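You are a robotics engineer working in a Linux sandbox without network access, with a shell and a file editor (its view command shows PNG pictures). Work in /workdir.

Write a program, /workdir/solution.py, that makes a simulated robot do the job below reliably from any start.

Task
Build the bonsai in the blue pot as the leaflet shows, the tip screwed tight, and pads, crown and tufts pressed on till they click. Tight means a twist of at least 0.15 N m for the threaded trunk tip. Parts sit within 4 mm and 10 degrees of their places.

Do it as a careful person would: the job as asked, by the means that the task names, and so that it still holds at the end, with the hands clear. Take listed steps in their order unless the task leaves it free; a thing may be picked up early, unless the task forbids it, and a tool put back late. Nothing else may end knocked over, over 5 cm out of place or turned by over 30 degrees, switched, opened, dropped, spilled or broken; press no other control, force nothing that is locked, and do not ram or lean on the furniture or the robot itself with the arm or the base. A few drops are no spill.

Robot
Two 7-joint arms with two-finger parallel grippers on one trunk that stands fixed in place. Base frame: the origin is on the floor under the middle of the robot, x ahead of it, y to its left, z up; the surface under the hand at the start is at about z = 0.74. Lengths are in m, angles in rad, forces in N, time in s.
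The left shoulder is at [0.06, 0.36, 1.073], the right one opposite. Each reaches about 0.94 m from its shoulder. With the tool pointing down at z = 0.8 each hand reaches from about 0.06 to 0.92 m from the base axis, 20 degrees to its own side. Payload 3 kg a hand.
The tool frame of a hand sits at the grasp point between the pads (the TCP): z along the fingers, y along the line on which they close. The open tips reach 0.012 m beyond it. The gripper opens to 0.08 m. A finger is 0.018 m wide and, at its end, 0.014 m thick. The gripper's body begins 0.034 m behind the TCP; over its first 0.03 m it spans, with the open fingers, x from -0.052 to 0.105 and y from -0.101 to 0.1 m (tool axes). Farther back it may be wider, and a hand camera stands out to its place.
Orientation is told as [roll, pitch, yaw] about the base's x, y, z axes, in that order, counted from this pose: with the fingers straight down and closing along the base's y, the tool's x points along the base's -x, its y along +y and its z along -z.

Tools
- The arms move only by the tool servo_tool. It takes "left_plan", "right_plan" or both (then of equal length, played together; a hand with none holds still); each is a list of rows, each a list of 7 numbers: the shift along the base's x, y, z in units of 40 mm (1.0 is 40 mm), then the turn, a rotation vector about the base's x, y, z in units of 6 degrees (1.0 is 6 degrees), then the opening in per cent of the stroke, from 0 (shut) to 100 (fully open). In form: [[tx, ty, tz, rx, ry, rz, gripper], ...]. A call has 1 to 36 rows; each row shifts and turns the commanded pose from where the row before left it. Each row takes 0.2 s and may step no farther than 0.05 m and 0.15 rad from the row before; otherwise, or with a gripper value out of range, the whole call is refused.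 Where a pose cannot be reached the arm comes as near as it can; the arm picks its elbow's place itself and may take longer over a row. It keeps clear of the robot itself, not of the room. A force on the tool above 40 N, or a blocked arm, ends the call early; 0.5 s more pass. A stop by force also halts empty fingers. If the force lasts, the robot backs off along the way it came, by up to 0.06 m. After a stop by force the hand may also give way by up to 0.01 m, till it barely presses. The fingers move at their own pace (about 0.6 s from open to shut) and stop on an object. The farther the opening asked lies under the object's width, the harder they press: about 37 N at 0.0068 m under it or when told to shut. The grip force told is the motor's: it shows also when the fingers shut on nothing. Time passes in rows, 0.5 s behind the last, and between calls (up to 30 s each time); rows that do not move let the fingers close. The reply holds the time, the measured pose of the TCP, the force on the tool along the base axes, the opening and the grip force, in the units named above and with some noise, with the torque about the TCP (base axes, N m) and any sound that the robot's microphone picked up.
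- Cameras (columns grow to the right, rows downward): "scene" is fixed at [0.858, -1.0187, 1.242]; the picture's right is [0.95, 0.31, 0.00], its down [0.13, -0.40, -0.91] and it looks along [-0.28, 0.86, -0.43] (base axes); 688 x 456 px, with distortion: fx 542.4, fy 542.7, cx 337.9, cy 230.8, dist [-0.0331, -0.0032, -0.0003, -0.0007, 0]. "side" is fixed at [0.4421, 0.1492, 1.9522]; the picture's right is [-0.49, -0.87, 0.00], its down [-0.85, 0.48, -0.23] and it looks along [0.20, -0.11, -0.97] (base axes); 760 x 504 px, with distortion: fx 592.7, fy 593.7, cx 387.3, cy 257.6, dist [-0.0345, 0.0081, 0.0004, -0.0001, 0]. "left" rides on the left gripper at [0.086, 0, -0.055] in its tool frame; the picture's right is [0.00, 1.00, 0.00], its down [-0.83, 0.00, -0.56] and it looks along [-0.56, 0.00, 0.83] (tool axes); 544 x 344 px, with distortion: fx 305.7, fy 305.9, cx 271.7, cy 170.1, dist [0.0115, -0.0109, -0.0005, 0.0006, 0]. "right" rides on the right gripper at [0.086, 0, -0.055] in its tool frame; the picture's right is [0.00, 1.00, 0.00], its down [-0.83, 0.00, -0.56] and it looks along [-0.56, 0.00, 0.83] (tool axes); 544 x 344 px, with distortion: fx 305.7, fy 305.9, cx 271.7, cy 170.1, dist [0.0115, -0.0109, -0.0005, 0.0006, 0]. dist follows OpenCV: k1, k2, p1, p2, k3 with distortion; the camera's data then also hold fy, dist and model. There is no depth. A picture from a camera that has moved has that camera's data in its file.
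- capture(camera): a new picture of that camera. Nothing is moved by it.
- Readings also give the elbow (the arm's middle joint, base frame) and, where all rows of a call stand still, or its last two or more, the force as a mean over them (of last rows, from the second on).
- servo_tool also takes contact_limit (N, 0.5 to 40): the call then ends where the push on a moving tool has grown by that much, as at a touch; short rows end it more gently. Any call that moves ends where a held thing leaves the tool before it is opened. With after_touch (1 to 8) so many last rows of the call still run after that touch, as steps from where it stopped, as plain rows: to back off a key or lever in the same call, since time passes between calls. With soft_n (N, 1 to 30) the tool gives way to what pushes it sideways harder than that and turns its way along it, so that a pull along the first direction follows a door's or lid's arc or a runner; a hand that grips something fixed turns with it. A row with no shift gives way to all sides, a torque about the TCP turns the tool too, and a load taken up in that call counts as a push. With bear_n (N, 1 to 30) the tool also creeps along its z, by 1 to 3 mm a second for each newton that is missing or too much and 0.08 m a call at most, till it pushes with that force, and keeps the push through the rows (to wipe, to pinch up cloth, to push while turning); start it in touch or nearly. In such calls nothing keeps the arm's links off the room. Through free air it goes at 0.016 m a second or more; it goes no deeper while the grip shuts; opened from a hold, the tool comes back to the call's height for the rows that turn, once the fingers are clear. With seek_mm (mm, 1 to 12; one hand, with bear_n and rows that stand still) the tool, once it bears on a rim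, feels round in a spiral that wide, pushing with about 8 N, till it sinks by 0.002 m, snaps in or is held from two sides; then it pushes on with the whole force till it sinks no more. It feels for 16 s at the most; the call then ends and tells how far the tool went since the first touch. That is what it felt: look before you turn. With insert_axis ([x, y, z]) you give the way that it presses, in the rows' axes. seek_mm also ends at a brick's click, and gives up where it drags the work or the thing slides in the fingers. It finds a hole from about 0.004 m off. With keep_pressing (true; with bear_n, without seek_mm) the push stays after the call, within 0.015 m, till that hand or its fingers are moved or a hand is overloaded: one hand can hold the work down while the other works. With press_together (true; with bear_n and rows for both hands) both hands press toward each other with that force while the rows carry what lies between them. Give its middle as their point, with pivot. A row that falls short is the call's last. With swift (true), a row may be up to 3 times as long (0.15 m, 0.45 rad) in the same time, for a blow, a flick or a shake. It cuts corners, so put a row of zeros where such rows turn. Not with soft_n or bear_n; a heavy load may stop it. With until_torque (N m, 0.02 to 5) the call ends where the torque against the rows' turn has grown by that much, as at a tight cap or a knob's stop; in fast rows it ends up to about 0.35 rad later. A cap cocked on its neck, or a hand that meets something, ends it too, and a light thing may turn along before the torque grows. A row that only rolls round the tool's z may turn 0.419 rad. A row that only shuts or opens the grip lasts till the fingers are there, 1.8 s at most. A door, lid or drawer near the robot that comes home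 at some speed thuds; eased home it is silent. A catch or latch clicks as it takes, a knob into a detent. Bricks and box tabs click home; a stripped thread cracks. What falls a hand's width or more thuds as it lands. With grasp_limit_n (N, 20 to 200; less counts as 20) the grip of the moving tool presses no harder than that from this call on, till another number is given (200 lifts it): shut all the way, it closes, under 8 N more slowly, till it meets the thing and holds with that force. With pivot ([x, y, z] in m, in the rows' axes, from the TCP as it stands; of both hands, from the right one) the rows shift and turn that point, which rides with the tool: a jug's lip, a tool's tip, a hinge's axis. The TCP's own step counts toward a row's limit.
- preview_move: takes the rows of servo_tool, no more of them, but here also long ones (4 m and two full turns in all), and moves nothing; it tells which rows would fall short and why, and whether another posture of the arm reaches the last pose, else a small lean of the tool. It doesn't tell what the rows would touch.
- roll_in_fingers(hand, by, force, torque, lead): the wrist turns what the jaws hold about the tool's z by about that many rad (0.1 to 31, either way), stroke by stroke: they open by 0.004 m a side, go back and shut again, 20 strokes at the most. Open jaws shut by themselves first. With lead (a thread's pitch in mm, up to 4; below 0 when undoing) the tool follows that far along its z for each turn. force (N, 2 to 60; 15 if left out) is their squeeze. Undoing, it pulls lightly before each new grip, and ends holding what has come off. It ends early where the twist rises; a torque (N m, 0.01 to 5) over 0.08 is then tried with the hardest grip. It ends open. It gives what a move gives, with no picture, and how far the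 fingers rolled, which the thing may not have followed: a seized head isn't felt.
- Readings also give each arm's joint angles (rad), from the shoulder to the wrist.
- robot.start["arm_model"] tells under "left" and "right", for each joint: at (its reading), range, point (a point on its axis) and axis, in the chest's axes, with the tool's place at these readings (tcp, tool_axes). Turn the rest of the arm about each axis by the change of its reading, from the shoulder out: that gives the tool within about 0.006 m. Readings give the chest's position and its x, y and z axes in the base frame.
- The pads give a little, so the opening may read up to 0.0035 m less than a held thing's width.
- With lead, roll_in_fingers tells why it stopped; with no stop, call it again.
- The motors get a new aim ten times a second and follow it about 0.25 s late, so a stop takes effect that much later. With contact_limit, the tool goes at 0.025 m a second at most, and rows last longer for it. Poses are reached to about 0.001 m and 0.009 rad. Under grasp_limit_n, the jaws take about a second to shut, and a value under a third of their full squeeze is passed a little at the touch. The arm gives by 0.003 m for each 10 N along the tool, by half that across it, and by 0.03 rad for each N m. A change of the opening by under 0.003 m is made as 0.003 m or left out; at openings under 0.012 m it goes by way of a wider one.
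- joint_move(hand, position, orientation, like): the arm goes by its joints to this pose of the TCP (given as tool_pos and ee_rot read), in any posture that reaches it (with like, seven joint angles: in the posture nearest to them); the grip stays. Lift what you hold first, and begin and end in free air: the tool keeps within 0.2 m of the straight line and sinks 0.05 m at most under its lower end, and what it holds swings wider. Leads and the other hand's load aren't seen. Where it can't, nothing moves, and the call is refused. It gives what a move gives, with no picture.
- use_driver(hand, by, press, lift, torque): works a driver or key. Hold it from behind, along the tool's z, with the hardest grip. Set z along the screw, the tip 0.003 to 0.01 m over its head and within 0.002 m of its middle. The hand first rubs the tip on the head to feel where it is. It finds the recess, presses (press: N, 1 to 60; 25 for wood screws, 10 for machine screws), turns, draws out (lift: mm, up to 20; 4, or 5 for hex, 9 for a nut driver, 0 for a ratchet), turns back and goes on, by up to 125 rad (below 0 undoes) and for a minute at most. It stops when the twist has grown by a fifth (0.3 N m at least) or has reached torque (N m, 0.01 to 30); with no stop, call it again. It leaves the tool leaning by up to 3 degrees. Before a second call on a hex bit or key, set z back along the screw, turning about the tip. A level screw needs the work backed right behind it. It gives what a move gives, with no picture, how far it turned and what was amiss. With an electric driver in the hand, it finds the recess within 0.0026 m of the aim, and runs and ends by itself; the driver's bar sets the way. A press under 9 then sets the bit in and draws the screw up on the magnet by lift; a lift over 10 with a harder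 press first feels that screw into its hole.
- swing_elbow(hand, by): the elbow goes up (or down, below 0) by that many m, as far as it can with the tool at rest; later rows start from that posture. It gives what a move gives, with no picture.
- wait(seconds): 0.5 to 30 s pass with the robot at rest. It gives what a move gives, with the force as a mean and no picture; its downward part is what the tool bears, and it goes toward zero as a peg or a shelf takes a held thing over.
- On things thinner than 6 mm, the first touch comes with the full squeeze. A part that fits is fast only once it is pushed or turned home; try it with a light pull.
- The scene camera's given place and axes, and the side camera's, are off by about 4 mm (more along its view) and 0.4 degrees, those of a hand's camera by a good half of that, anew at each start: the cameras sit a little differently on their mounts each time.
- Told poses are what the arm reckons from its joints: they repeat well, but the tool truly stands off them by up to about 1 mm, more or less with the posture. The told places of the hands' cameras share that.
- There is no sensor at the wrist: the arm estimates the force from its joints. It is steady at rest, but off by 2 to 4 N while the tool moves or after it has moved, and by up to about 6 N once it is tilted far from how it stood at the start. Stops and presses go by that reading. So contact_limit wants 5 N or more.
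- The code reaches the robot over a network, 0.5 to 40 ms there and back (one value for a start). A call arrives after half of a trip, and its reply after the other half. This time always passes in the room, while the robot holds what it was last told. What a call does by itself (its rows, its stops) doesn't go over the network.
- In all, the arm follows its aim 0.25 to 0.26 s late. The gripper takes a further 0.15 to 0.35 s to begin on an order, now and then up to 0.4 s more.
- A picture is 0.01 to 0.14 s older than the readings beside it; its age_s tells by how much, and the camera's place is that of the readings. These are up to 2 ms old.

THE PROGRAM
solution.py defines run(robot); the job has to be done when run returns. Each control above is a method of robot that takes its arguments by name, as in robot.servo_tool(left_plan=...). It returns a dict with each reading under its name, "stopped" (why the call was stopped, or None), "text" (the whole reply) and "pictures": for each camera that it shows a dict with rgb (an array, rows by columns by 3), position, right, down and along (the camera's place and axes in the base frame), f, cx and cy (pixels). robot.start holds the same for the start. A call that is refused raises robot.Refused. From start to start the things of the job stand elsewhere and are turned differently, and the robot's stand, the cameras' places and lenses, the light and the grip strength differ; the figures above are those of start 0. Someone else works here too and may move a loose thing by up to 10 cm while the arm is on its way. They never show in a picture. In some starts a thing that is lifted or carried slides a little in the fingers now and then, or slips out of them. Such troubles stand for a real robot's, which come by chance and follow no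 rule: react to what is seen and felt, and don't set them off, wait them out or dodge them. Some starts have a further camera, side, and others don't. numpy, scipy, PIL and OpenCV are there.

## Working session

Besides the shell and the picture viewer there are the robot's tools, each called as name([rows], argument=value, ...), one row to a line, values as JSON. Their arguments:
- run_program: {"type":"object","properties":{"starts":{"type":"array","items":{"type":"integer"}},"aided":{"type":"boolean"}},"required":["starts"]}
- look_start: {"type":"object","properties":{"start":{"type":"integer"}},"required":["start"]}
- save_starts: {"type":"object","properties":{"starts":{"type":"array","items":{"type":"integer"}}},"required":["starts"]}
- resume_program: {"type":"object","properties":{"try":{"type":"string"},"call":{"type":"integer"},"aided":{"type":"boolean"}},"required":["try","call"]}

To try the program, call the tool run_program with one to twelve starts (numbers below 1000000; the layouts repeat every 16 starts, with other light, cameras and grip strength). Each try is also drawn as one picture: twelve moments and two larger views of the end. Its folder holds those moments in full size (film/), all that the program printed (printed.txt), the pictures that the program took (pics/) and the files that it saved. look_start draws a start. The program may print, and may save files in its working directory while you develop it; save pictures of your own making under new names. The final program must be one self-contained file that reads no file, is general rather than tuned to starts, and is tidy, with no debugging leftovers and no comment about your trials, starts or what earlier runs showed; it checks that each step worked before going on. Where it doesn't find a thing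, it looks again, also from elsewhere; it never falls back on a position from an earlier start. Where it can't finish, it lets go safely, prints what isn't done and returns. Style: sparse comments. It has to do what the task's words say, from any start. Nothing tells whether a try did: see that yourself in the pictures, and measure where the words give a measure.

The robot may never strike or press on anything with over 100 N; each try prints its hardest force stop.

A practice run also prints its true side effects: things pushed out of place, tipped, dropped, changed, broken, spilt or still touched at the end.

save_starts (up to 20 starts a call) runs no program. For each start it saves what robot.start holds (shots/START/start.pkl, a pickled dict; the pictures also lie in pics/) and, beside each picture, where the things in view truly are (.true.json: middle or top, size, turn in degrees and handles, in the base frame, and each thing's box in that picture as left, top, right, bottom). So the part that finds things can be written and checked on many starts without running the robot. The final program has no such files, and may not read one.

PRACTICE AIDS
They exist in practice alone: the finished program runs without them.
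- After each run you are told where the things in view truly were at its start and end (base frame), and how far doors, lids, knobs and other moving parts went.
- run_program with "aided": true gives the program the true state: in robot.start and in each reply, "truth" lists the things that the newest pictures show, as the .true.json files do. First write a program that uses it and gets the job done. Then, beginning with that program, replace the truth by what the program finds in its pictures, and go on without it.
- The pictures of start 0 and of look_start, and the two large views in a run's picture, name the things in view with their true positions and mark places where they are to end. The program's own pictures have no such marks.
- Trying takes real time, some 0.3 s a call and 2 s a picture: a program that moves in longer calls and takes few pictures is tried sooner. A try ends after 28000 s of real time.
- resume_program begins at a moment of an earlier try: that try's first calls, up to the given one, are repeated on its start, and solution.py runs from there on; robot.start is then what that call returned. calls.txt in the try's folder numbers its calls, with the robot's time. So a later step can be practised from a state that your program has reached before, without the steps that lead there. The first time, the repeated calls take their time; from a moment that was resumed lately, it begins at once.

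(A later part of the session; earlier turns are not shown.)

```bash
cd /workdir; cat src/i_job.py | head -420
```

```text
# ---------------------------------------------------------------- the job

SURVEY = [(0.40, 0.42, -22), (0.58, 0.42, -18), (0.62, 0.42, 12), (0.62, 0.24, 12), (0.62, 0.08, -15), (0.40, 0.10, -22)]
SURVEY_HEIGHT = 0.34
AWKWARD, FEASIBLE = 2.0, 9.0  # costs of a plan; for an awkward one the bare pot is rather shifted
POT_SHIFTS = (0.04, 0.08, 0.12)
THREAD_LEAD, THREAD_TURN, TIGHT = 1.5, 27, 0.18  # mm, rad, N m
ATTEMPTS = 8


class Builder:
    def __init__(self, robot):
        readings = dict(robot.start)
        self.hands = [Hand(robot, name, readings) for name in HANDS]
        self.bench, self.steps = Bench(), leaflet_steps()
        self.pot_home = None
        for hand in self.hands:
            hand.off_limits = self.other(hand).parked_balls()

    # -- getting about

    def other(self, hand):
        return self.hands[hand is self.hands[0]]

    def park(self, hand):
        if norm(difference(hand.tool, hand.home)) > 0.02:
            hand.travel(hand.home, self.bench.balls(), self.bench.floor)

    def move(self, hand, goal):
        self.park(self.other(hand))
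        hand.travel(goal, self.bench.balls(), self.bench.floor)

    # -- looking

    def survey(self):
        views = {hand: [] for hand in self.hands}
        for hand in self.hands:
            hand.opening = OPEN
            for x, y, pitch in SURVEY:
                self.move(hand, facing((x, hand.side * y, self.bench.floor + SURVEY_HEIGHT), 0, pitch))
                views[hand].append(hand.look())
            hand.gain[:] = 1 / table_colour(views[hand])
        return sum(views.values(), [])

    def look_round(self, hand, point, distance, count):
        """Pictures of a point from reachable poses that differ as much as they can."""
        bench, sight = self.bench, apply(hand.camera, UP * distance)
        tools = [facing((0, 0, 0), yaw, pitch) for yaw in range(0, 360, 20) for pitch in (-35, -15, 10)]
        tools = np.array([shifted(T, point - apply(T, sight)) for T in tools])
        costs = hand.rate(tools, OPEN, bench.balls() + [0, 0, 0, 0.015], bench.floor + 0.08, 0)
        tools, chosen = tools[costs < max(0.6, np.sort(costs)[2 * count])], []
        while len(chosen) < min(count, len(tools)):
            chosen.append(max(tools, key=lambda T: min(norm(difference(T, U)[3:]) for U in chosen or tools[:1])))
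        views = []
        for T in sorted(chosen, key=lambda T: hand.chain.solve(T[None])[0][0, 6]):
            self.move(hand, T)
            views.append(hand.look())
        return views

    def calibrate(self, survey):
        """Learns how the hand cameras really sit, from pictures of the pot and of the fingers."""
        bench, mounts = self.bench, [hand.mount for hand in self.hands]
        views = sum((self.look_round(hand, apply(bench.pot, UP * 0.1), 0.235, 4) for hand in self.hands[::-1]), [])
        views += [view for view in survey if view.inside(view.project(bench.pot[:3, 3]), 30)]
        model, hidden, pot = bench.pot_model(), bench.masks(views), bench.pot
        for fingers in (False, True):
            pot = fit_pose(model, pot, views, doubt(0.005, 0.003, 0.003, 0.05), (8, 8, 6, 4, 3, 2), hidden, mounts, fingers).T
        if sum(fit_pose(model, pot, [view], np.full(6, 1e-4), (2,), [mask]).belied(0.4)
               for view, mask in zip(views, hidden)) > 1:
            for mount in mounts:
                mount[:] = 0
            raise Trouble("the pot moved while it was looked at")
        bench.floor = pot[2, 3]
        bench.pot = self.pot_home = pose(yawed(heading(pot[:3, 0])), pot[:3, 3])

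    def take_stock(self):
        """Finds the pot and all loose parts afresh."""
        bench, before, views = self.bench, self.bench.pot, self.survey()
        bench.map_fixtures(views)
        if not bench.find_pot(views):
            raise Trouble("the pot was not found")
        if self.pot_home is None:
            self.calibrate(views)
        elif norm(bench.pot[:2, 3] - before[:2, 3]) > 0.02:
            self.pot_home = bench.pot
        wanted, closer = Counter(step.kind for step in self.steps if step not in bench.built), []
        bench.find_parts(views, wanted)
        if wanted - bench.count():
            closer = sum((self.look_round(hand, apply(bench.pot, UP * 0.09), 0.25, 4) for hand in self.hands[::-1]), [])
            self.refit_pot(closer)
            bench.find_parts(views + closer, wanted)
        for part in [part for part in bench.loose if not part.sure and part.kind not in (*SECTIONS, "tip")]:
            self.inspect(part)
        for kind in wanted - bench.count() if closer else ():
            self.search_pot(kind, closer)

    def inspect(self, part):
        """Looks closely at which way up a part lies."""
        bench, middle = self.bench, apply(part.T, middle_of(part.kind))
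        views = self.look_round(self.hands[int(middle[1] < 0)], middle, 0.19, 3)
        if views:
            fit = fit_posture(part.kind, [middle], views, bench.masks(views, bench.pot_bodies()))
            part.sure, xy = tilt_of(fit.T) < 0.2, fit.T[:2, 3]
            part.T = resting(part.kind, xy, bench.floor_at(xy)) if part.sure else fit.T
            if fit.share() < 0.35:
                bench.loose.remove(part)

    def search_pot(self, kind, views):
        """Looks on the pot for a part that is missing from the table; it may have dropped into its place."""
        bench, step = self.bench, self.steps[len(self.bench.built)]
        if kind == step.kind and kind not in LEAFY:
            bench.built.append(step)
            if self.sits(step, views, 0.002, step.entry * (kind == "tip")):
                return
            bench.built.remove(step)
        fit = bench.find_perched(kind, views)
        if fit.share() > 0.55:
            bench.loose.append(Part(kind, fit.T, perched=True))

    def refit_part(self, part, views):
        bench, T = self.bench, part.T
        free = part.kind in SECTIONS or part.perched or tilt_of(T) > 0.1
        spread = doubt(0.004, 0.003, 0.06, 0.1) if free else doubt(0.004, 0.0005, 0.005, 0.001)
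        hidden = bench.masks(views, bench.tree_bodies() if part.perched else bench.pot_bodies())
        fit = fit_pose(MODELS[part.kind], T, views, spread, (10, 6, 4, 3), hidden)
        if fit.belied(0.25 if part.kind in HOLLOWS else 0.45):
            raise Trouble(f"the {part.kind} is not where it was")
        part.T = fit.T if part.kind in SECTIONS else untwisted(fit.T, T)

    def refit_pot(self, views):
        bench = self.bench
        fit = fit_pose(bench.pot_model(), bench.pot, views, doubt(0.0015, 0.0004, 0.001, 0.015), (8, 5, 3, 2),
                       bench.masks(views))
        if fit.latest > 80 and fit.belied(0.33):
            raise Trouble("the pot is not where it was")
        bench.pot = pose(yawed(heading(fit.T[:3, 0])), [*fit.T[:2, 3], bench.floor])
        return fit.T

    def refit_built(self, step, pot, views, across=0.0007, height=0.0007):
        """Fits a built part; of a section it notes how it is turned on the rod."""
        model, hidden = self.bench.pot_model(step), self.bench.masks(views)
        starts = [pot @ step.place @ pose(yawed(yaw)) for yaw in (0, -0.05, 0.05)] if step.kind in SECTIONS else [pot @ step.seat]
        fit = fit_best(model, starts, views, hidden, doubt(across, height, 0.006, 0.03), (8, 5, 3, 2))
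        if step.kind in SECTIONS and fit.share(BARK) > 0.45:
            step.askew = np.clip(difference(fit.T, pot @ step.place)[5], -0.08, 0.08)
        return fit

    def refit_seat(self, step, views):
        """The pose of a step's seat as these pictures show it."""
        pot = self.refit_pot(views)
        if step.on is not None:
            fit = self.refit_built(step.on, pot, views)
            pot = fit.T @ inverse(step.on.seat) if fit.share() > 0.4 else pot
        return pot @ step.seat

    @staticmethod
    def fit_held(hand, start, view):
        kind = hand.part.kind
        spread = [0.003, 0.001, 0.003, 0.02, 0.08, 0.02] if kind in SECTIONS else [0.003, 0.001, 0.003, 0.01, 0.05, 0.01]
        search = [view.from_tool()], None, np.array(spread), (14, 10, 6, 4, 3)
        fit = fit_best(MODELS[kind], [start], *search)
        if fit.belied(0.7):
            slides = [shifted(pose(turn([0, sag, 0])) @ start, -hand.tool[2, :3] * drop * MM)
                      for drop in (-5, 0, 5, 10, 15) for sag in ((0, -0.17, 0.17) if kind in SECTIONS else (0,))]
            slid = fit_best(MODELS[kind], slides, *search)
            fit = slid if slid.share() > fit.share() + 0.1 else fit
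        if fit.belied(0.4):
            raise Trouble(f"the {kind} has shifted in the fingers")
        return fit.T if kind in SECTIONS else untwisted(fit.T, start)

    def refit_hold(self, hand, view):
        """Corrects the held part's pose; a round part's uneven outline only tells how far it has slid."""
        kind, seen = hand.part.kind, self.fit_held(hand, hand.seen, view)
        if kind in SECTIONS:
            hand.hold = hand.seen = seen
        elif norm(difference(seen, hand.seen)[:3]) > (0.0045 if kind in HOLLOWS else 0.0023):
            hand.hold, hand.seen = seen @ inverse(hand.seen) @ hand.hold, seen
        if kind in HOLLOWS:
            foot = fit_pose(foot_model(kind), hand.hold, [view.from_tool()], doubt(0.002, 0.002, 0.001, 0.001),
                            (14, 10, 6, 4, 3, 2))
            if len(foot.seen) > 15 and foot.share() > 0.75:
                hand.hold = pose(hand.hold[:3, :3], foot.T[:3, 3])
        view.load = kind, hand.hold

    # -- planning

    def ahead(self, part, step):
        """The obstacles as they will be when the step's turn comes."""
        bench, index = self.bench, self.steps.index(step)
        gone = {step.kind for step in self.steps[len(bench.built):index]} - {step.kind for step in self.steps[index:]}
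        return bench.balls([part] + [other for other in bench.loose if other.kind in gone], self.steps[:index])

    def at_part(self, part, balls):
        return Visit(equivalents(part.kind, part.T), balls, self.bench.floor)

    def at_seat(self, step, balls, pot=None):
        seat = (self.bench.pot if pot is None else pot) @ step.seat
        return Visit(equivalents(step.kind, seat), balls, self.bench.floor, PLAY_TO_LEAVE, step.entry)

    def plan(self, part, step, enough=0.0):
        balls, options = self.ahead(part, step), [] if part.astray else holds(part.kind, step.entry)
        return plan_carry(self.hands, options, self.at_part(part, balls), self.at_seat(step, balls), enough=enough)

    def serves(self, pot, thing, limit):
        """Whether a part can be picked up with room to spare, or a seat be reached at that cost, with the pot there."""
        bench = self.bench
        if isinstance(thing, Part):
            balls = np.vstack([bench.balls(bench.loose, pot=pot), placed(pot, POT_BALLS) + [0, 0, 0, 0.003]])
            return plan_carry(self.hands, holds(thing.kind), self.at_part(thing, balls), enough=FEASIBLE) is not None
        balls = bench.balls(bench.loose, self.steps[:self.steps.index(thing)], pot)
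        plan = plan_carry(self.hands, holds(thing.kind, thing.entry), self.at_seat(thing, balls, pot), enough=limit)
        return plan is not None and plan.cost < limit

    def first_serving(self, pots, things, limit=FEASIBLE):
        for pot in pots:
            failed = next((thing for thing in things if not self.serves(pot, thing, limit)), None)
            if failed is None:
                return pot
            things = [failed] + [thing for thing in things if thing is not failed]
        return None

    # -- carrying

    def take(self, part, plan):
        """Picks the part up; False where the closer look shows that the plan won't do."""
        hand, hold, bench, views = plan.hand, plan.hold, self.bench, []
        part.T, hand.opening = plan.start, hold.width + PLAY_TO_PICK
        self.move(hand, shifted(part.T @ inverse(hold.T), UP * HIGH))
        for height in (LOW, 0.03):
            views.append(hand.look())
            self.refit_part(part, views)
            tool = part.T @ inverse(hold.T)
            if not hand.clears(tool, bench.balls([part]), bench.floor):
                return False
            hand.settle(shifted(tool, UP * height))
        if hand.feel(tool) > 0.003:
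            bench.snags = np.vstack([bench.snags, hand.fingertips()])
            raise Trouble(f"the fingers met something beside the {part.kind}")
        hand.settle(tool)
        hand.jaws(0)
        if not min(hold.width, GRIPS[part.kind][1] * MM) - 0.009 < hand.width < hold.width + 0.003:
            hand.jaws(hold.width + PLAY_TO_PICK)
            raise Trouble(f"the grip missed the {part.kind}")
        hand.part, hand.hold, hand.gripped = part, inverse(hand.tool) @ part.T, hand.width
        hand.hold[1, 3] = hold.T[1, 3]
        bench.loose.remove(part)
        hand.seen = hand.hold
        bench.snags = bench.snags[:0]
        rod = apply(bench.pot, np.r_[ROD, STUD_TOP] * MM) - part.T[:3, 3]
        hand.rise(0.04 + max(rod[2], 0) * (norm(rod[:2]) < 0.01), 0.008)
        return True

    @staticmethod
    def let_go(hand):
        hand.jaws(hand.width + PLAY_TO_LEAVE + 0.003)
        hand.part = None

    def set_down(self, hand, goal):
        part, tool = hand.part, goal @ inverse(hand.hold)
        self.move(hand, shifted(tool, UP * LOW))
        spare = hand_height(tool[None], hand.width)[0] - self.bench.floor - 0.001
        hand.feel(shifted(tool, -UP * min(0.004 if part.astray else 0.001, spare)))
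        hand.check_load()
        part.sure, part.perched = not part.astray, False
        part.T = grounded(part.kind, hand.tool @ hand.hold, self.bench.floor)
        self.bench.loose.append(part)
        self.let_go(hand)
        hand.rise(LOW, 0.01)

    def move_aside(self, part, step=None):
        """Takes a part to a free spot, given a step to one from which it can go to its seat; tells whether it did."""
        bench, kind, balls = self.bench, part.kind, self.bench.balls([part])
        spots = Visit(bench.free_spots(part, part.next_tilt), balls, bench.floor, PLAY_TO_LEAVE)
        plan = len(spots.poses) and plan_carry(self.hands, holds(kind), self.at_part(part, balls), spots)
        if plan and step and not part.astray:
            served = spots.poses[np.isfinite(spots.costs(plan.hand, plan.hold))]
            later = self.ahead(part, step)
            starts = Visit(np.vstack([equivalents(kind, T)[:36:9] for T in served]), later, bench.floor)
            onward = plan_carry(self.hands, holds(kind, step.entry), starts, self.at_seat(step, later))
            if onward:
                spots.poses = equivalents(kind, onward.start)
                plan = plan_carry(self.hands, holds(kind), self.at_part(part, balls), spots) or plan
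            elif norm(plan.goal[:2, 3] - part.T[:2, 3]) < 0.12:
                return False
        if plan and self.take(part, plan):
            self.set_down(plan.hand, plan.goal)
            if part.next_tilt or kind in SECTIONS or not part.sure:
                home = self.pot_home
                self.take_stock()
                if self.pot_home is not home:
                    raise Trouble("the pot has been moved")
        return bool(plan)

    def free_up(self, part, step):
        """Moves the part to a better spot, or else a neighbour out of its way; tells whether it did."""
        if self.move_aside(part, step):
            return True
        plan = plan_carry(self.hands, holds(part.kind), self.at_part(part, self.bench.balls(self.bench.loose)))
        for other in self.bench.loose[:] if plan else ():
            visit = Visit(plan.start[None], placed(other.T, BALLS[other.kind]), self.bench.floor)
            if other is not part and np.isinf(visit.costs(plan.hand, plan.hold)[0]) and self.move_aside(other):
                return True
        return False

    def shift_pot(self, goal):
        """Clears the way, lifts the pot a little and sets it down at the goal."""
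        bench, swept = self.bench, self.bench.swept(goal)
        bench.reserved = np.vstack([bench.reserved, swept])
        for _ in range(8):
            if not any(map(self.move_aside, bench.in_way(swept))):
                break
        visits = [Visit(T[None], bench.balls(bench.loose, pot=T), bench.floor, 0.02) for T in (bench.pot, goal)]
        plan = plan_carry(self.hands, pot_holds(bench.built), *visits)
        if bench.in_way(swept) or not plan:
            return
        hand, hold, opening = plan.hand, inverse(plan.hold.T), plan.hold.width + 0.02
        hand.opening = opening
        self.move(hand, shifted(bench.pot @ hold, UP * LOW))
        self.refit_pot([hand.look()])
        hand.settle(shifted(bench.pot @ hold, UP * LOW))
        hand.feel(bench.pot @ hold)
        hand.jaws(0)
        if not plan.hold.width - 0.006 < hand.width < plan.hold.width + 0.002:
            raise Trouble("the grip missed the pot")
        hand.rise(0.008, CREEP)
        way, start = difference(goal, bench.pot), bench.pot
        hand.follow(*((shifted(nudged(start, way * t) @ hold, UP * 0.008), SLOW) for t in np.linspace(0.1, 1, 10)),
                    (goal @ hold, CREEP))
        bench.pot = nudged(goal, difference(hand.tool, goal @ hold) * [1, 1, 0, 0, 0, 1])
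        hand.jaws(opening)
        hand.rise(LOW, 0.01)
        self.refit_pot([hand.look()])

    def unbar(self, part):
        """Shifts the pot off a part that it bars, and takes the part out from behind it."""
        bench = self.bench
        spot = self.first_serving(chain([bench.pot], bench.pot_spots(bench.pot, POT_SHIFTS)), [part])
        if spot is not None and spot is not bench.pot:
            self.shift_pot(spot)
            for _ in range(3):
                if part not in bench.near_pot() or part.T[0, 3] < bench.pot[0, 3] or not self.free_up(part, None):
                    break

    def place_pot(self):
        """Shifts the pot where it bars a part or has a seat out of reach; it ends as near its home as will do."""
        bench = self.bench
        for part in bench.near_pot():
            self.unbar(part)
        near_home = norm(bench.pot[:3, 3] - self.pot_home[:3, 3]) < POT_SHIFTS[0] + 0.004
        stay = bench.pot if near_home or bench.built else self.pot_home
        things = [step for step in self.steps[len(bench.built):] if step.kind not in SECTIONS]
        things += [part for part in bench.near_pot() if part.T[0, 3] > bench.pot[0, 3] - 0.05]
        spot = None
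        if not bench.built:
            spot = self.first_serving(chain([stay], bench.pot_spots(self.pot_home, POT_SHIFTS[:1])), things, AWKWARD)
        if spot is None:
            spot = self.first_serving(chain([stay], bench.pot_spots(self.pot_home, POT_SHIFTS)), things)
        spot = stay if spot is None else spot
        if spot is not bench.pot:
            self.shift_pot(spot)
        bench.reserved = bench.reserved[:0]

    def make_room(self):
        """Rights the parts that have tumbled, and moves aside those that the growing tree would hem in."""
        bench = self.bench
        for _ in range(6):
            if not any(self.free_up(part, None) for part in bench.loose[:] if part.astray):
                break
        for step in {step.kind: step for step in self.steps[len(bench.built) + 1:]}.values():
            for part in bench.parts(step.kind):
                for _ in range(4):
                    if part not in bench.loose or self.plan(part, step, FEASIBLE) or not self.free_up(part, step):
                        break

    def fetch(self, step):
        """Picks up a part for the step, moving it or its neighbours aside where one grasp won't do."""
        for _ in range(6):
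            parts = self.bench.parts(step.kind)[:3]
            if not parts:
                raise Trouble(f"no {step.kind} was found")
            part, plan = next(((part, plan) for part in parts for plan in [self.plan(part, step)] if plan), (None, None))
            if plan and self.take(part, plan):
                return plan
            if not plan and not any(self.free_up(part, step) for part in parts):
                break
        self.bench.snags = self.bench.snags[:0]
        raise Trouble(f"no grasp takes the {step.kind} to its place")

    # -- assembling

    def bring(self, step, plan):
        """Takes the held part to just above its entry; returns the part's pose when seated."""
        hand, bench, views = plan.hand, self.bench, []
        self.move(hand, shifted(plan.goal @ inverse(hand.hold), UP * (step.entry + HIGH)))
        for height in (LOW, 0.014):
            views.append(hand.look())
            self.refit_hold(hand, views[-1])
            seat = self.refit_seat(step, views)
            goal = seat if step.kind in SECTIONS else untwisted(seat, plan.goal)
            if not hand.clears(shifted(goal @ inverse(hand.hold), UP * (plan.hold.drop + 0.002)), bench.balls(), bench.floor):
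                raise Trouble(f"this hold of the {step.kind} leaves the hand no room")
            hand.settle(shifted(goal @ inverse(hand.hold), UP * (step.entry + height)))
        return goal

    @staticmethod
    def lower(hand, goal, by):
        """Lowers the held part till it touches or is `by` above the goal; returns its height above the goal."""
        if height_over(hand, goal) > by:
            hand.feel(shifted(hand.aim, UP * (by - height_over(hand, goal))))
        hand.check_load()
        return height_over(hand, goal)

    def seat_rock(self, hand, step, goal):
        """Feels for the hollow, always next to the deepest spot so far."""
        untried = [np.zeros(3), *ring(0, 0, 0, 1.8, 6), *ring(0, 0, 0, 3.5, 12)]
        deepest, offsets, heights = untried[0], [], []
        for _ in range(6):
            offsets.append(untried.pop(np.linalg.norm(untried - deepest, axis=1).argmin()))
```

```bash
cd /workdir; cat src/i_job.py | tail -n +420
```

```text
            offsets.append(untried.pop(np.linalg.norm(untried - deepest, axis=1).argmin()))
            hand.settle(shifted(goal @ inverse(hand.hold), offsets[-1] * MM + UP * (step.entry + 0.008)))
            heights.append(self.lower(hand, goal, -0.002))
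            if heights[-1] < 0.003:
                return True
            hand.rise(0.012, SLOW)
            if abs(hand.width - hand.gripped) > 0.002:
                raise Trouble(f"the {step.kind} has turned in the fingers")
            self.refit_hold(hand, hand.look())
            deepest = offsets[np.argmin(heights + 0.0002 * np.linalg.norm(offsets, axis=1))]
        return False

    def press_on(self, hand, step, goal):
        hand.clicked = False
        self.lower(hand, goal, -0.002)
        for force in (19, 24, 29):
            if not hand.clicked and height_over(hand, goal) > -0.008:
                hand.check_load()
                hand.press(force, seek=6 * (height_over(hand, goal) > 0.004))
        return hand.clicked or hand.feel(shifted(hand.tool, UP * 0.012)) > 0.005

    def thread(self, hand, step, goal, drop):
        for _ in range(3):
            if self.lower(hand, goal, drop or -0.002) < drop + 0.003:
                return True
            hand.press(9, seek=3)
        return False

    def stand_tip(self, hand, step, goal):
        if self.lower(hand, goal, 0.003) > step.entry - 0.0025:
            hand.press(8, seek=3)
        return -0.002 < height_over(hand, goal) < step.entry - 0.0025

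    def screw_tip(self, step):
        bench, opening = self.bench, 0.04
        tools = shifted(bench.pot @ step.seat, UP * 0.004) @ YAWS @ inverse(pose(DOWNWARD, UP * 0.017))
        costs = [hand.rate(tools, opening + 0.005, bench.balls(), bench.floor, HIGH) for hand in self.hands]
        hand, cost = min(zip(self.hands, costs), key=lambda pair: np.sort(pair[1])[:18].clip(0, 3).sum())
        tool = tools[cost.argmin()]
        hand.opening = opening
        self.move(hand, shifted(tool, UP * LOW))
        tool[:2, 3] = self.refit_seat(step, [hand.look()])[:2, 3]
        hand.settle(shifted(tool, UP * 0.03))
        hand.feel(tool)
        hand.settle(tool)
        hand.jaws(0)
        if not 0.02 < hand.width < 0.029:
            bench.built.remove(step)
            raise Trouble("the tip is not on the stud")
        turned = 0.0
        for squeeze in (26, 26, 35, 50, 50):
            for _ in range(3):
                reply = hand.note(hand.robot.roll_in_fingers(hand=hand.name, by=max(THREAD_TURN + 3 - turned, 8),
                                                             lead=THREAD_LEAD, torque=TIGHT + 0.04))
                turned += reply["fingers rolled"]
                if reply["stopped"] or turned > THREAD_TURN:
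                    break
            stops = 0
            for torque in (TIGHT + 0.1, TIGHT, TIGHT, TIGHT):
                if stops < 2:
                    hand.jaws(opening)
                    hand.turn_wrist(hand.chain.range[6].mean())
                    stops += hand.twist(torque, squeeze)
            hand.opening = opening
            hand.play([np.zeros(6)], grasp_limit_n=200)
            hand.turn_wrist(hand.chain.range[6].mean())
            if stops == 2:
                hand.rise(LOW)
                return hand
        raise Trouble("the tip did not get tight")

    def insert(self, plan, step, goal):
        """Puts the held part home; tells whether it went."""
        if step.kind in SECTIONS:
            return self.thread(plan.hand, step, goal, plan.hold.drop)
        way = self.seat_rock if step.kind in HOLLOWS else self.stand_tip if step.kind == "tip" else self.press_on
        return way(plan.hand, step, goal)

    def place(self, step):
        step.askew = 0.0
        plan = self.fetch(step)
        hand = plan.hand
        for _ in range(3):
            goal = self.bring(step, plan)
            home = self.insert(plan, step, goal)
            if home:
                self.let_go(hand)
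                self.bench.built.append(step)
            hand.rise(max(step.entry - height_over(hand, goal), 0) + LOW, 0.01)
            if home:
                return hand
        raise Trouble(f"the {step.name} did not go home")

    def straighten(self, step):
        """Turns a section to the middle of its play: the jaws shut on a twig's end where that belongs."""
        bench = self.bench
        for _ in range(2):
            if abs(step.askew) * max(norm(nodes[-1][:2]) for nodes in SECTIONS[step.kind][3]) < 1.8:
                return
            visit = Visit((bench.pot @ step.place)[None], bench.balls(), bench.floor, 0.024)
            plan = plan_carry(self.hands, swinging_holds(step.kind), visit)
            if plan is None:
                return
            hand = plan.hand
            hand.opening = plan.hold.width + visit.play
            self.move(hand, shifted(plan.goal @ inverse(plan.hold.T), UP * LOW))
            tool = self.refit_pot([hand.look()]) @ step.place @ inverse(plan.hold.T)
            hand.settle(shifted(tool, UP * 0.02))
            if hand.feel(tool) < 0.003:
                hand.settle(tool)
                hand.jaws(plan.hold.width - 0.001)
                hand.jaws(plan.hold.width + visit.play)
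                step.askew = 0.0
            hand.rise(HIGH, 0.01)
            self.confirm(hand, step)

    def sits(self, step, views, across, above=0.0):
        """Whether the pictures show a built part in its place, or at most that far above it."""
        pot = self.refit_pot(views)
        fit = self.refit_built(step, pot, views, across, 0.004)
        miss = difference(fit.T, pot @ step.seat)[:3]
        miss[2] -= np.clip(miss[2], 0, above + 0.0025 * (step.kind in SECTIONS))
        return fit.share() > 0.55 and norm(miss) < 0.0035

    def confirm(self, hand, step):
        """Checks that a part sits in its place, in doubt also from elsewhere."""
        views, seat = [hand.look()], (self.bench.pot @ step.seat)[:3, 3]
        if not self.sits(step, views, 0.0007) and not self.sits(step, self.look_round(hand, seat, 0.2, 3) + views, 0.002):
            if step.kind != "tip":
                self.bench.built.remove(step)
            raise Trouble(f"the {step.name} does not sit in its place")

    def do(self, step):
        if step not in self.bench.built:
            hand = self.place(step)
            if step.kind in HOLLOWS or step.kind in SECTIONS:
                self.confirm(hand, step)
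        if step.kind in SECTIONS:
            self.straighten(step)
        if step.kind == "tip":
            self.confirm(self.screw_tip(step), step)

    def free_hands(self):
        """Backs both hands out and lays down what they still hold."""
        bench = self.bench
        for hand in self.hands:
            if hand.lost:
                hand.part = None
            if not hand.part and not hand.opening:
                hand.opening = max(hand.width + 0.01, 0.03)
                hand.play([np.zeros(6)], grasp_limit_n=200)
            if hand.tool[2, 3] < bench.floor + 0.26:
                hand.rise(bench.floor + 0.26 - hand.tool[2, 3])
            if hand.part:
                part = hand.part
                spots = np.vstack([bench.free_spots(part, tilt, near) for near in (STAGE, (0.55, 0.4 * hand.side))
                                   for tilt in {0.0, part.next_tilt}])
                costs = hand.rate(spots @ inverse(hand.hold), hand.width + 0.01, bench.balls(), bench.floor, LOW)
                try:
                    self.set_down(hand, spots[costs.argmin()])
                except Trouble:
                    hand.feel(shifted(hand.tool, UP * (bench.floor + 0.012 - hand.tool[2, 3])))
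                    self.let_go(hand)
                    hand.rise(0.25)

    def attempt(self, step, fresh):
        """Tries a step till it is done, taking stock after each trouble; tells whether it is."""
        for _ in range(ATTEMPTS):
            try:
                if not fresh:
                    self.free_hands()
                    self.take_stock()
                    if step not in self.bench.built:
                        self.place_pot()
                    self.make_room()
                self.do(step)
                return True
            except Exception as trouble:
                print(f"{step.name}: {trouble}")
                fresh = False
        return False

    def build(self):
        done = 0
        while done < len(self.steps) and self.attempt(self.steps[done], fresh=done > 0):
            done += 1
        try:
            self.free_hands()
            for hand in self.hands:
                self.park(hand)
        except Exception as trouble:
            print(f"While withdrawing: {trouble}")
        missing = [step.name for step in self.steps[done:]]
        print("Not done: " + ", ".join(missing) if missing else "The bonsai is built.")


def height_over(hand, goal):
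    return (hand.tool @ hand.hold)[2, 3] - goal[2, 3]


def run(robot):
    Builder(robot).build()
```

```bash
cd /workdir; cat src/g_bench.py src/h_plan.py
```

```text
# ---------------------------------------------------------------- what is known of the bench

STAGE = (0.5, 0.0)  # where both hands reach


class Bench:
    def __init__(self):
        self.floor, self.pot = TABLE_HEIGHT, None
        self.table = self.leaflet = self.board = None
        self.fixtures = self.reserved = self.snags = np.zeros((0, 4))
        self.loose, self.built = [], []

    def on_board(self, xy, margin=0.0):
        return self.board is not None and cv2.pointPolygonTest(
            np.float32(self.board), tuple(map(float, xy)), True) > -margin

    def floor_at(self, xy):
        return self.floor + BOARD_HEIGHT * self.on_board(xy)

    def parts(self, kind):
        """The loose parts of a kind, the nearest to the pot first."""
        return sorted((part for part in self.loose if part.kind == kind), key=self.distance)

    def count(self):
        return Counter(part.kind for part in self.loose)

    def distance(self, part):
        return norm(part.T[:2, 3] - self.pot[:2, 3])

    def near_pot(self):
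        return [part for part in self.loose if self.distance(part) < 0.3 and not part.perched]

    def balls(self, without=(), built=None, pot=None):
        """All obstacles but the given loose parts; `built` and `pot` look ahead to a later state."""
        pot = self.pot if pot is None else pot
        parts = [placed(part.T, BALLS[part.kind]) for part in self.loose if part not in without]
        if pot is not None:
            parts += [placed(pot @ step.seat, BALLS[step.kind]) for step in built or self.built]
            parts.append(placed(pot, POT_BALLS))
        return np.vstack([self.fixtures, self.snags, *parts])

    def swept(self, goal):
        """The room that the pot takes on its way to the goal."""
        way = difference(goal, self.pot)
        return np.vstack([placed(nudged(self.pot, way * t), POT_BALLS[POT_BALLS[:, 2] < MOSS * MM + 0.001])
                          for t in np.linspace(0, 1, int(norm(way[:3]) / 0.02) + 3)])

    def in_way(self, balls):
        return [part for part in self.loose if ball_gap([placed(part.T, BALLS[part.kind])], balls)[0] < 0.005]

    def pot_spots(self, around, radii):
        """Poses round about to which the pot can slide; first those with little in the way, and toward the robot."""
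        spots = []
        for radius, way, yaw in product(radii, np.radians([0, 30, -30, 60, -60, 90, -90]), np.radians([0, 20, -20])):
            T = nudged(around, np.r_[-radius * yawed(way)[:, 0], UP * yaw])
            swept = self.swept(T)
            outline = swept[(swept[:, 2] < self.floor + 0.02)]
            if not any(self.on_board(p[:2], 0.002) for p in outline[::2]) and ball_gap([outline], self.fixtures)[0] > -0.002:
                spots.append((len(self.in_way(swept)) + abs(way) + abs(yaw) + 20 * radius, T))
        yield from (T for _, T in sorted(spots, key=lambda spot: spot[0]))

    def pot_model(self, only=None):
        """The pot with all that is built, or `only` one step's part in its own frame; the rest just hides things."""
        stack = sum(step.kind in SECTIONS for step in self.built)
        pieces = tray_pieces()
        if not any(step.kind == "tip" for step in self.built):
            pieces += rod_pieces(min(STUMP_TOP + SECTION_PITCH * stack, ROD_TOP - 1))
        if only:
            pieces = [(BLANK, points) for _, points in pieces]
        for step in self.built:
            shown = step is only if only else step.kind in SECTIONS
            swell = 1 if shown or step.kind in SECTIONS else 1.08
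            pieces += [(material if shown else BLANK, apply(step.seat, points * swell * MM) / MM)
                       for material, points in part_pieces(step.kind)]
        frame = inverse(only.seat) if only else np.eye(4)
        return Model([(material, apply(frame, points * MM) / MM) for material, points in pieces])

    def tree_bodies(self):
        return [body for step in self.built for body in MODELS[step.kind].bodies(self.pot @ step.seat)]

    def pot_bodies(self):
        x, y = POT_HALF
        return [apply(self.pot, box(-x, x, -y, y, 0, RIM_TOP) * MM), *self.pot_model().bodies(self.pot)]

    def masks(self, views, bodies=()):
        """For each view, the mask of the hand, the leaflet and the given bodies."""
        if self.leaflet is not None:
            bodies = [*bodies, np.vstack([self.leaflet, self.leaflet * [1, 1, 0] + UP * self.floor])]
        return [view.mask(bodies) for view in views]

    def map_fixtures(self, views):
        leaflet = find_leaflet(views, np.random.default_rng(0))
        self.leaflet = self.leaflet if leaflet is None else leaflet
        hidden = self.masks(views)
        self.table = find_table(views, hidden)
        self.board = find_board(Grid(*self.table), views, hidden)
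        self.map_obstacles()

    def map_obstacles(self):
        balls = [np.zeros((0, 4))]
        if self.leaflet is not None:
            sides = [spaced(self.leaflet[i:i + 2], 0.014) for i in (0, 2)]
            lines = [*zip(*sides), *((p, [*p[:2], self.floor]) for side in sides for p in side)]
            behind = unit((self.leaflet[1] - self.leaflet[0]) * [1, 1, 0]) * 0.006
            balls += [balls_at(spaced(line, 0.014) + behind, 0.008) for line in lines]
        if self.board is not None:
            corners = np.c_[self.board, np.full(4, self.floor + BOARD_HEIGHT - 0.003)]
            balls.append(balls_at(spaced([*corners, corners[0]], 0.006), 0.0035))
            balls += [balls_at(spaced([p, p + corners[3] - corners[0]], 0.013), 0.003) for p in spaced(corners[:2], 0.013)]
            yaw = (heading(corners[1] - corners[0]) + np.pi / 4) % (np.pi / 2) - np.pi / 4
            balls.append(placed(pose(yawed(yaw), corners.mean(0) + UP * 0.003), board_balls()))
        self.fixtures = np.vstack(balls)

    def find_pot(self, views):
        hidden = self.masks(views)
        rough = find_pot(Grid(*self.table), views, hidden)
        starts = [] if rough is None else [shifted(rough, UP * (self.floor - rough[2, 3])) @ pose(yawed(flip))
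                                           for flip in (0, np.pi)]
        fits = []
        for T in starts + [self.pot] * (self.pot is not None):
            near, masks = best_views(views, hidden, T[:3, 3], 4)
            fits.append(fit_pose(self.pot_model(), T, near, doubt(0.006, 0.001, 0.002, 0.06), (8, 6, 4, 3), masks))
        fits = [fit for fit in fits if fit.share(RIM) > 0.3]
        if fits:
            self.pot = max(fits, key=lambda fit: fit.share(IN_MOSS, STEEL, BARK, DISC)).T
        return bool(fits)

    def find_parts(self, views, wanted):
        """Finds the parts on the table; one that turns up anew may have tumbled."""
        low, high = self.table
        hidden = self.masks(views, self.pot_bodies())
        known, self.loose = [part for part in self.loose if not part.perched], []
        for new in find_parts(Grid(low - 0.005, high - 0.01), views, hidden, self.floor_at, wanted, known):
            part = next((old for old in known if old.kind == new.kind and old not in self.loose
                         and norm(old.T[:2, 3] - new.T[:2, 3]) < 0.025), None)
            if part is None:
                part, new.sure = new, new.sure and not (known or self.built)
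            part.T = new.T
            self.loose.append(part)

    def find_perched(self, kind, views):
        """The best fit of a part that may have fallen onto the pot or the tree."""
        bodies = self.tree_bodies() + [body for part in self.loose for body in MODELS[part.kind].bodies(part.T)]
        hidden = self.masks(views, bodies)
        top = max([MOSS * MM] + [step.place[2, 3] + 0.03 for step in self.built]) + 0.04
        cells = np.mgrid[-0.14:0.14:0.005, -0.11:0.13:0.005, MOSS * MM:top:0.005]
        points = apply(self.pot, cells.reshape(3, cells.shape[1], -1).T)
        colour = "stone" if kind in HOLLOWS else {"crown": "lime", "tip": "bark"}.get(kind, kind)
        radius, score = GRIPS[kind][1] * MM / 2, 0
        for view, mask in zip(views, hidden):
            size = radius * view.focal[0] / norm(view.camera[:3, 3] - points.mean((0, 1)))
            layer = np.where(mask, 0, view.layer(colour) - 0.3).astype(np.float32)
            uv = view.project(points)
            score += view.inside(uv) * view.sample(uv, cv2.GaussianBlur(layer, (0, 0), size / 2))
        middles = []
        for _ in range(4):
            middles.append(points.reshape(-1, 3)[score.argmax()])
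            score[np.linalg.norm(points - middles[-1], axis=-1) < 0.02] = -np.inf
        if kind in SECTIONS:
            starts = [T for disc in middles for T in section_starts(kind, disc, views, hidden, self.floor)]
            return fit_best(MODELS[kind], starts, views, hidden, doubt(0.005, 0.005, 0.3, 0.1), (10, 7, 5, 3, 2))
        return fit_posture(kind, middles, views, hidden)

    def free_spots(self, part, tilt, near=STAGE):
        """Roomy poses with that tilt on the bare table."""
        grid = Grid(*self.table)
        last = np.array(grid.xy.shape[:2]) - 1
        free = np.pad(np.ones(last - 1, np.uint8), 1)
        cells = np.int32(np.clip((np.vstack([self.balls([part]), self.reserved])[:, :2] - grid.low) / CELL, 0, last))
        free[cells[:, 0], cells[:, 1]] = 0
        room = cv2.distanceTransform(free, cv2.DIST_L2, 5) * CELL
        places = grid.xy[::6, ::6].reshape(-1, 2)
        under_tree = ramp(np.linalg.norm(places - apply(self.pot, np.r_[ROD, 0] * MM)[:2], axis=1), 0.24, 0.16)
        spots = []
        for yaw in np.arange(12) * np.pi / 6:
            T = grounded(part.kind, pose(yawed(yaw) @ turn([0, tilt, 0])), self.floor)
            points = apply(T, MODELS[part.kind].points[::5])
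            cells = np.int32(np.clip((places[:, None] + points[:, :2] - grid.low) / CELL, 0, last))
            least = room[cells[..., 0], cells[..., 1]].min(1)
            merit = np.minimum(least, 0.05) - 0.1 * (np.linalg.norm(places - near, axis=1) + under_tree)
            merit[least < 0.02] = -np.inf
            for _ in range(4):
                if np.isfinite(merit.max()):
                    place = places[merit.argmax()]
                    spots += [shifted(T, [*place, 0]) @ pose(yawed(spin)) for spin in (0, np.pi)[:1 + (tilt > 0)]]
                    merit[np.linalg.norm(places - place, axis=1) < 0.06] = -np.inf
        return np.reshape(spots, (-1, 4, 4))


# ---------------------------------------------------------------- choosing how to carry a part

# the height on a part's axis at which the pads close, and its width there, in mm
GRIPS = {"large rock": (19, 36), "medium rock": (15, 28.5), "small rock": (13, 22.5), "tuft": (9, 28), "pad": (9, 51.5),
         "crown": (11, 57.5), "tip": (9, 26.5), "red": (14, 41), "yellow": (14, 37.5), "blue": (14, 35),
         "white": (14, 32), "orange": (14, 29.5)}
COLLAR_WIDTH, ROD_WIDTH, STUD_WIDTH = 0.013, 0.009, 0.007
PLAY_TO_PICK, PLAY_TO_LEAVE = 0.009, 0.005
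HIGH, LOW = 0.11, 0.045  # heights to look from
LEANS = (0, -15, 15, -28, 28, -41)
YAWS = np.array([pose(yawed(yaw)) for yaw in np.radians(np.arange(0, 360, 10))])


def grip_point(kind):
    height = GRIPS[kind][0]
    foot, top = np.array(SECTIONS[kind][:2])[:, :2] if kind in SECTIONS else np.zeros((2, 2))
    return np.r_[foot + (top - foot) * height / SECTION_HEIGHT, height] * MM


class Hold:
    """A part's pose in the tool frame, its width there, and how far above its seat the hand has to let it go."""

    def __init__(self, cost, T, width, drop=0.0):
        self.cost, self.T, self.width, self.drop = cost, T, width, drop


def holds_at(point, width, turns, leans, touches):
    """Holds of a point; `touches` are where it meets the pads, as the tool's x and z in mm."""
    for lean, (x, z), (cost, R) in product(leans, touches, turns):
        R = turn([0, np.radians(lean), 0]) @ DOWNWARD @ R
        yield Hold(cost + abs(lean) / 90 + (abs(x) + z - 2.5) / 12, pose(R, np.array([x, 0, z]) * MM - R @ point), width)


def round_holds(kind, rough):
    leans = [0, *(s * lean for lean in (8, 15, 22, 29, 36, 43, 49, 55, *range(65, 146, 10), 130, 140) for s in (-1, 1))]
    turns = [(0.0, np.eye(3))] + [(1.0, turn([roll, 0, 0])) for roll in (-0.2, 0.2) if rough]
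    return holds_at(grip_point(kind), GRIPS[kind][1] * MM, turns, leans, [(0, 2.5), (0, 5), (0, 7.5), (-4, 8), (4, 8)])


def askew_holds():
    """Holds of the lying tip at any turn of the hand, even end to end."""
    for T in YAWS:
        R = T[:3, :3] @ turn([0, TIP_LEAN, 0])
        middle, span = UP * 0.013, MODELS["tip"].points @ R[1]
        middle = middle + R[1] * ((span.min() + span.max()) / 2 - middle @ R[1])
        yield from holds_at(middle, np.ptp(span), [(0.6 + 2 * abs(R[1, 2]), R)], (*LEANS, -35, -47),
                            [(0, 2.5), (0, 5), (0, 8)])


def section_holds(kind, rough):
    # a slanted trunk tips in jaws that close along its slant
    slants = np.abs(YAWS[:, 1, :2] @ np.subtract(*SECTIONS[kind][:2])[:2])
    turns = [(0.1 * slant + (slant > 1.8), T[:3, :3]) for slant, T in zip(slants, YAWS) if rough or slant < 1.8]
    groups = [(holds_at(grip_point(kind), GRIPS[kind][1] * MM, turns, LEANS, [(0, 2.5), (0, 5), (0, 8), (0, 11)]),
               twig_balls(kind))]
    for nodes in SECTIONS[kind][3] if rough else ():
        collar = np.r_[nodes[-1][:2], PEG_FOOT - 1.5] * MM
        groups.append((holds_at(collar, COLLAR_WIDTH, [(1.5, T[:3, :3]) for T in YAWS], LEANS, [(0, 7)]), BALLS[kind]))
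    for group, body in groups:
        for hold in group:
            tools = np.array([shifted(inverse(hold.T), UP * rise) for rise in (0, 0.012, 0.03)])
            if hand_gap(tools, hold.width + PLAY_TO_PICK, body).min() > 0.0025:
                yield hold


def drop_of(hold, entry):
    """How far a section is above its seat when the rod through it comes near the hand."""
    depths = np.arange(0.03, entry, 0.003)
    tools = np.array([shifted(inverse(hold.T), -UP * depth) for depth in depths]).reshape(-1, 4, 4)
    blocked = depths[hand_gap(tools, OPEN, balls_at([0, 0, 0], 0.0055)) < 0.002]
    return entry - blocked[0] + 0.003 if len(blocked) else 0.0


@cache
def holds(kind, entry=None):
    """The ways to hold a part for a seat with that entry, or else just to move it aside; the best first."""
    options = list((section_holds if kind in SECTIONS else round_holds)(kind, entry is None))
    options += askew_holds() if kind == "tip" and entry is None else []
    for hold in options if entry and kind in SECTIONS else ():
        hold.drop = drop_of(hold, entry)
        hold.cost += hold.drop / 0.05
    return sorted(options, key=lambda hold: hold.cost)


def swinging_holds(kind):
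    """Holds of a twig's collar that close round the rod's axis."""
    options = []
    for x, y, _ in (nodes[-1] for nodes in SECTIONS[kind][3]):
        turns = [(abs(off), yawed(off + flip - heading((x, y)))) for off in (0, -0.3, 0.3) for flip in (0, np.pi)]
        options += holds_at(np.array([x, y, PEG_FOOT - 1.5]) * MM, COLLAR_WIDTH, turns, LEANS, [(0, 7)])
    return sorted(options, key=lambda hold: hold.cost)


def pot_holds(built):
    """Holds of the pot by the highest thing that is fast on it: the rod, its stud or the tip."""
    kinds, handle = [step.kind for step in built], (ROD_TOP - 11, ROD_WIDTH, 2.5)
    if "tip" in kinds:
        handle = ROD_TOP + 12, GRIPS["tip"][1] * MM, 5
    elif "orange" in kinds:
        handle = STUD_TOP - 4, STUD_WIDTH, 8
    height, width, touch = handle
    turns = [(0.2 * (k % 2), yawed(k * np.pi / 2)) for k in range(4)]
    options = holds_at(np.r_[ROD, height] * MM, width, turns, (0, -15, 15, -28), [(0, touch)])
    return sorted(options, key=lambda hold: hold.cost)


def equivalents(kind, T):
    """The poses that a part cannot be told from."""
    if kind in SECTIONS:
        return T[None]
    spins = YAWS if tilt_of(T) < 0.5 else np.vstack([YAWS, YAWS @ pose(yawed(np.radians(5)))])
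    return pose(yawed(heading(T[:3, 2])) @ turn([0, tilt_of(T), 0]), T[:3, 3]) @ spins


class Visit:
    """Poses of a part, at one of which the hand is to take or leave it among these obstacles."""

    def __init__(self, poses, balls, floor, play=PLAY_TO_PICK, entry=0.0):
        self.poses, self.balls, self.floor, self.play, self.entry = poses, balls, floor, play, entry

    def costs(self, hand, hold):
        tools = pose(None, UP * hold.drop * (self.entry > 0)) @ self.poses @ inverse(hold.T)
        return hand.rate(tools, hold.width + self.play, self.balls, self.floor, HIGH + max(self.entry - hold.drop, 0))


class Plan:
    """A hand, its hold, and the part's poses at the first and the last visit."""

    def __init__(self, cost, hand, hold, poses):
        self.cost, self.hand, self.hold, self.start, self.goal = cost, hand, hold, poses[0], poses[-1]


def plan_carry(hands, options, *visits, enough=0.0):
    """The cheapest hand and hold that serve all the visits (or any that cost less than `enough`), or None."""
    best, least = None, np.inf
    for hold, hand in product(options, hands):
        if hold.cost > least - 0.1 or least < enough:
            break
        total, poses = hold.cost, []
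        for visit in visits:
            costs = visit.costs(hand, hold)
            total += costs.min()
            poses.append(visit.poses[costs.argmin()])
            if total >= least:
                break
        else:
            best, least = Plan(total, hand, hold, poses), total
    return best
```

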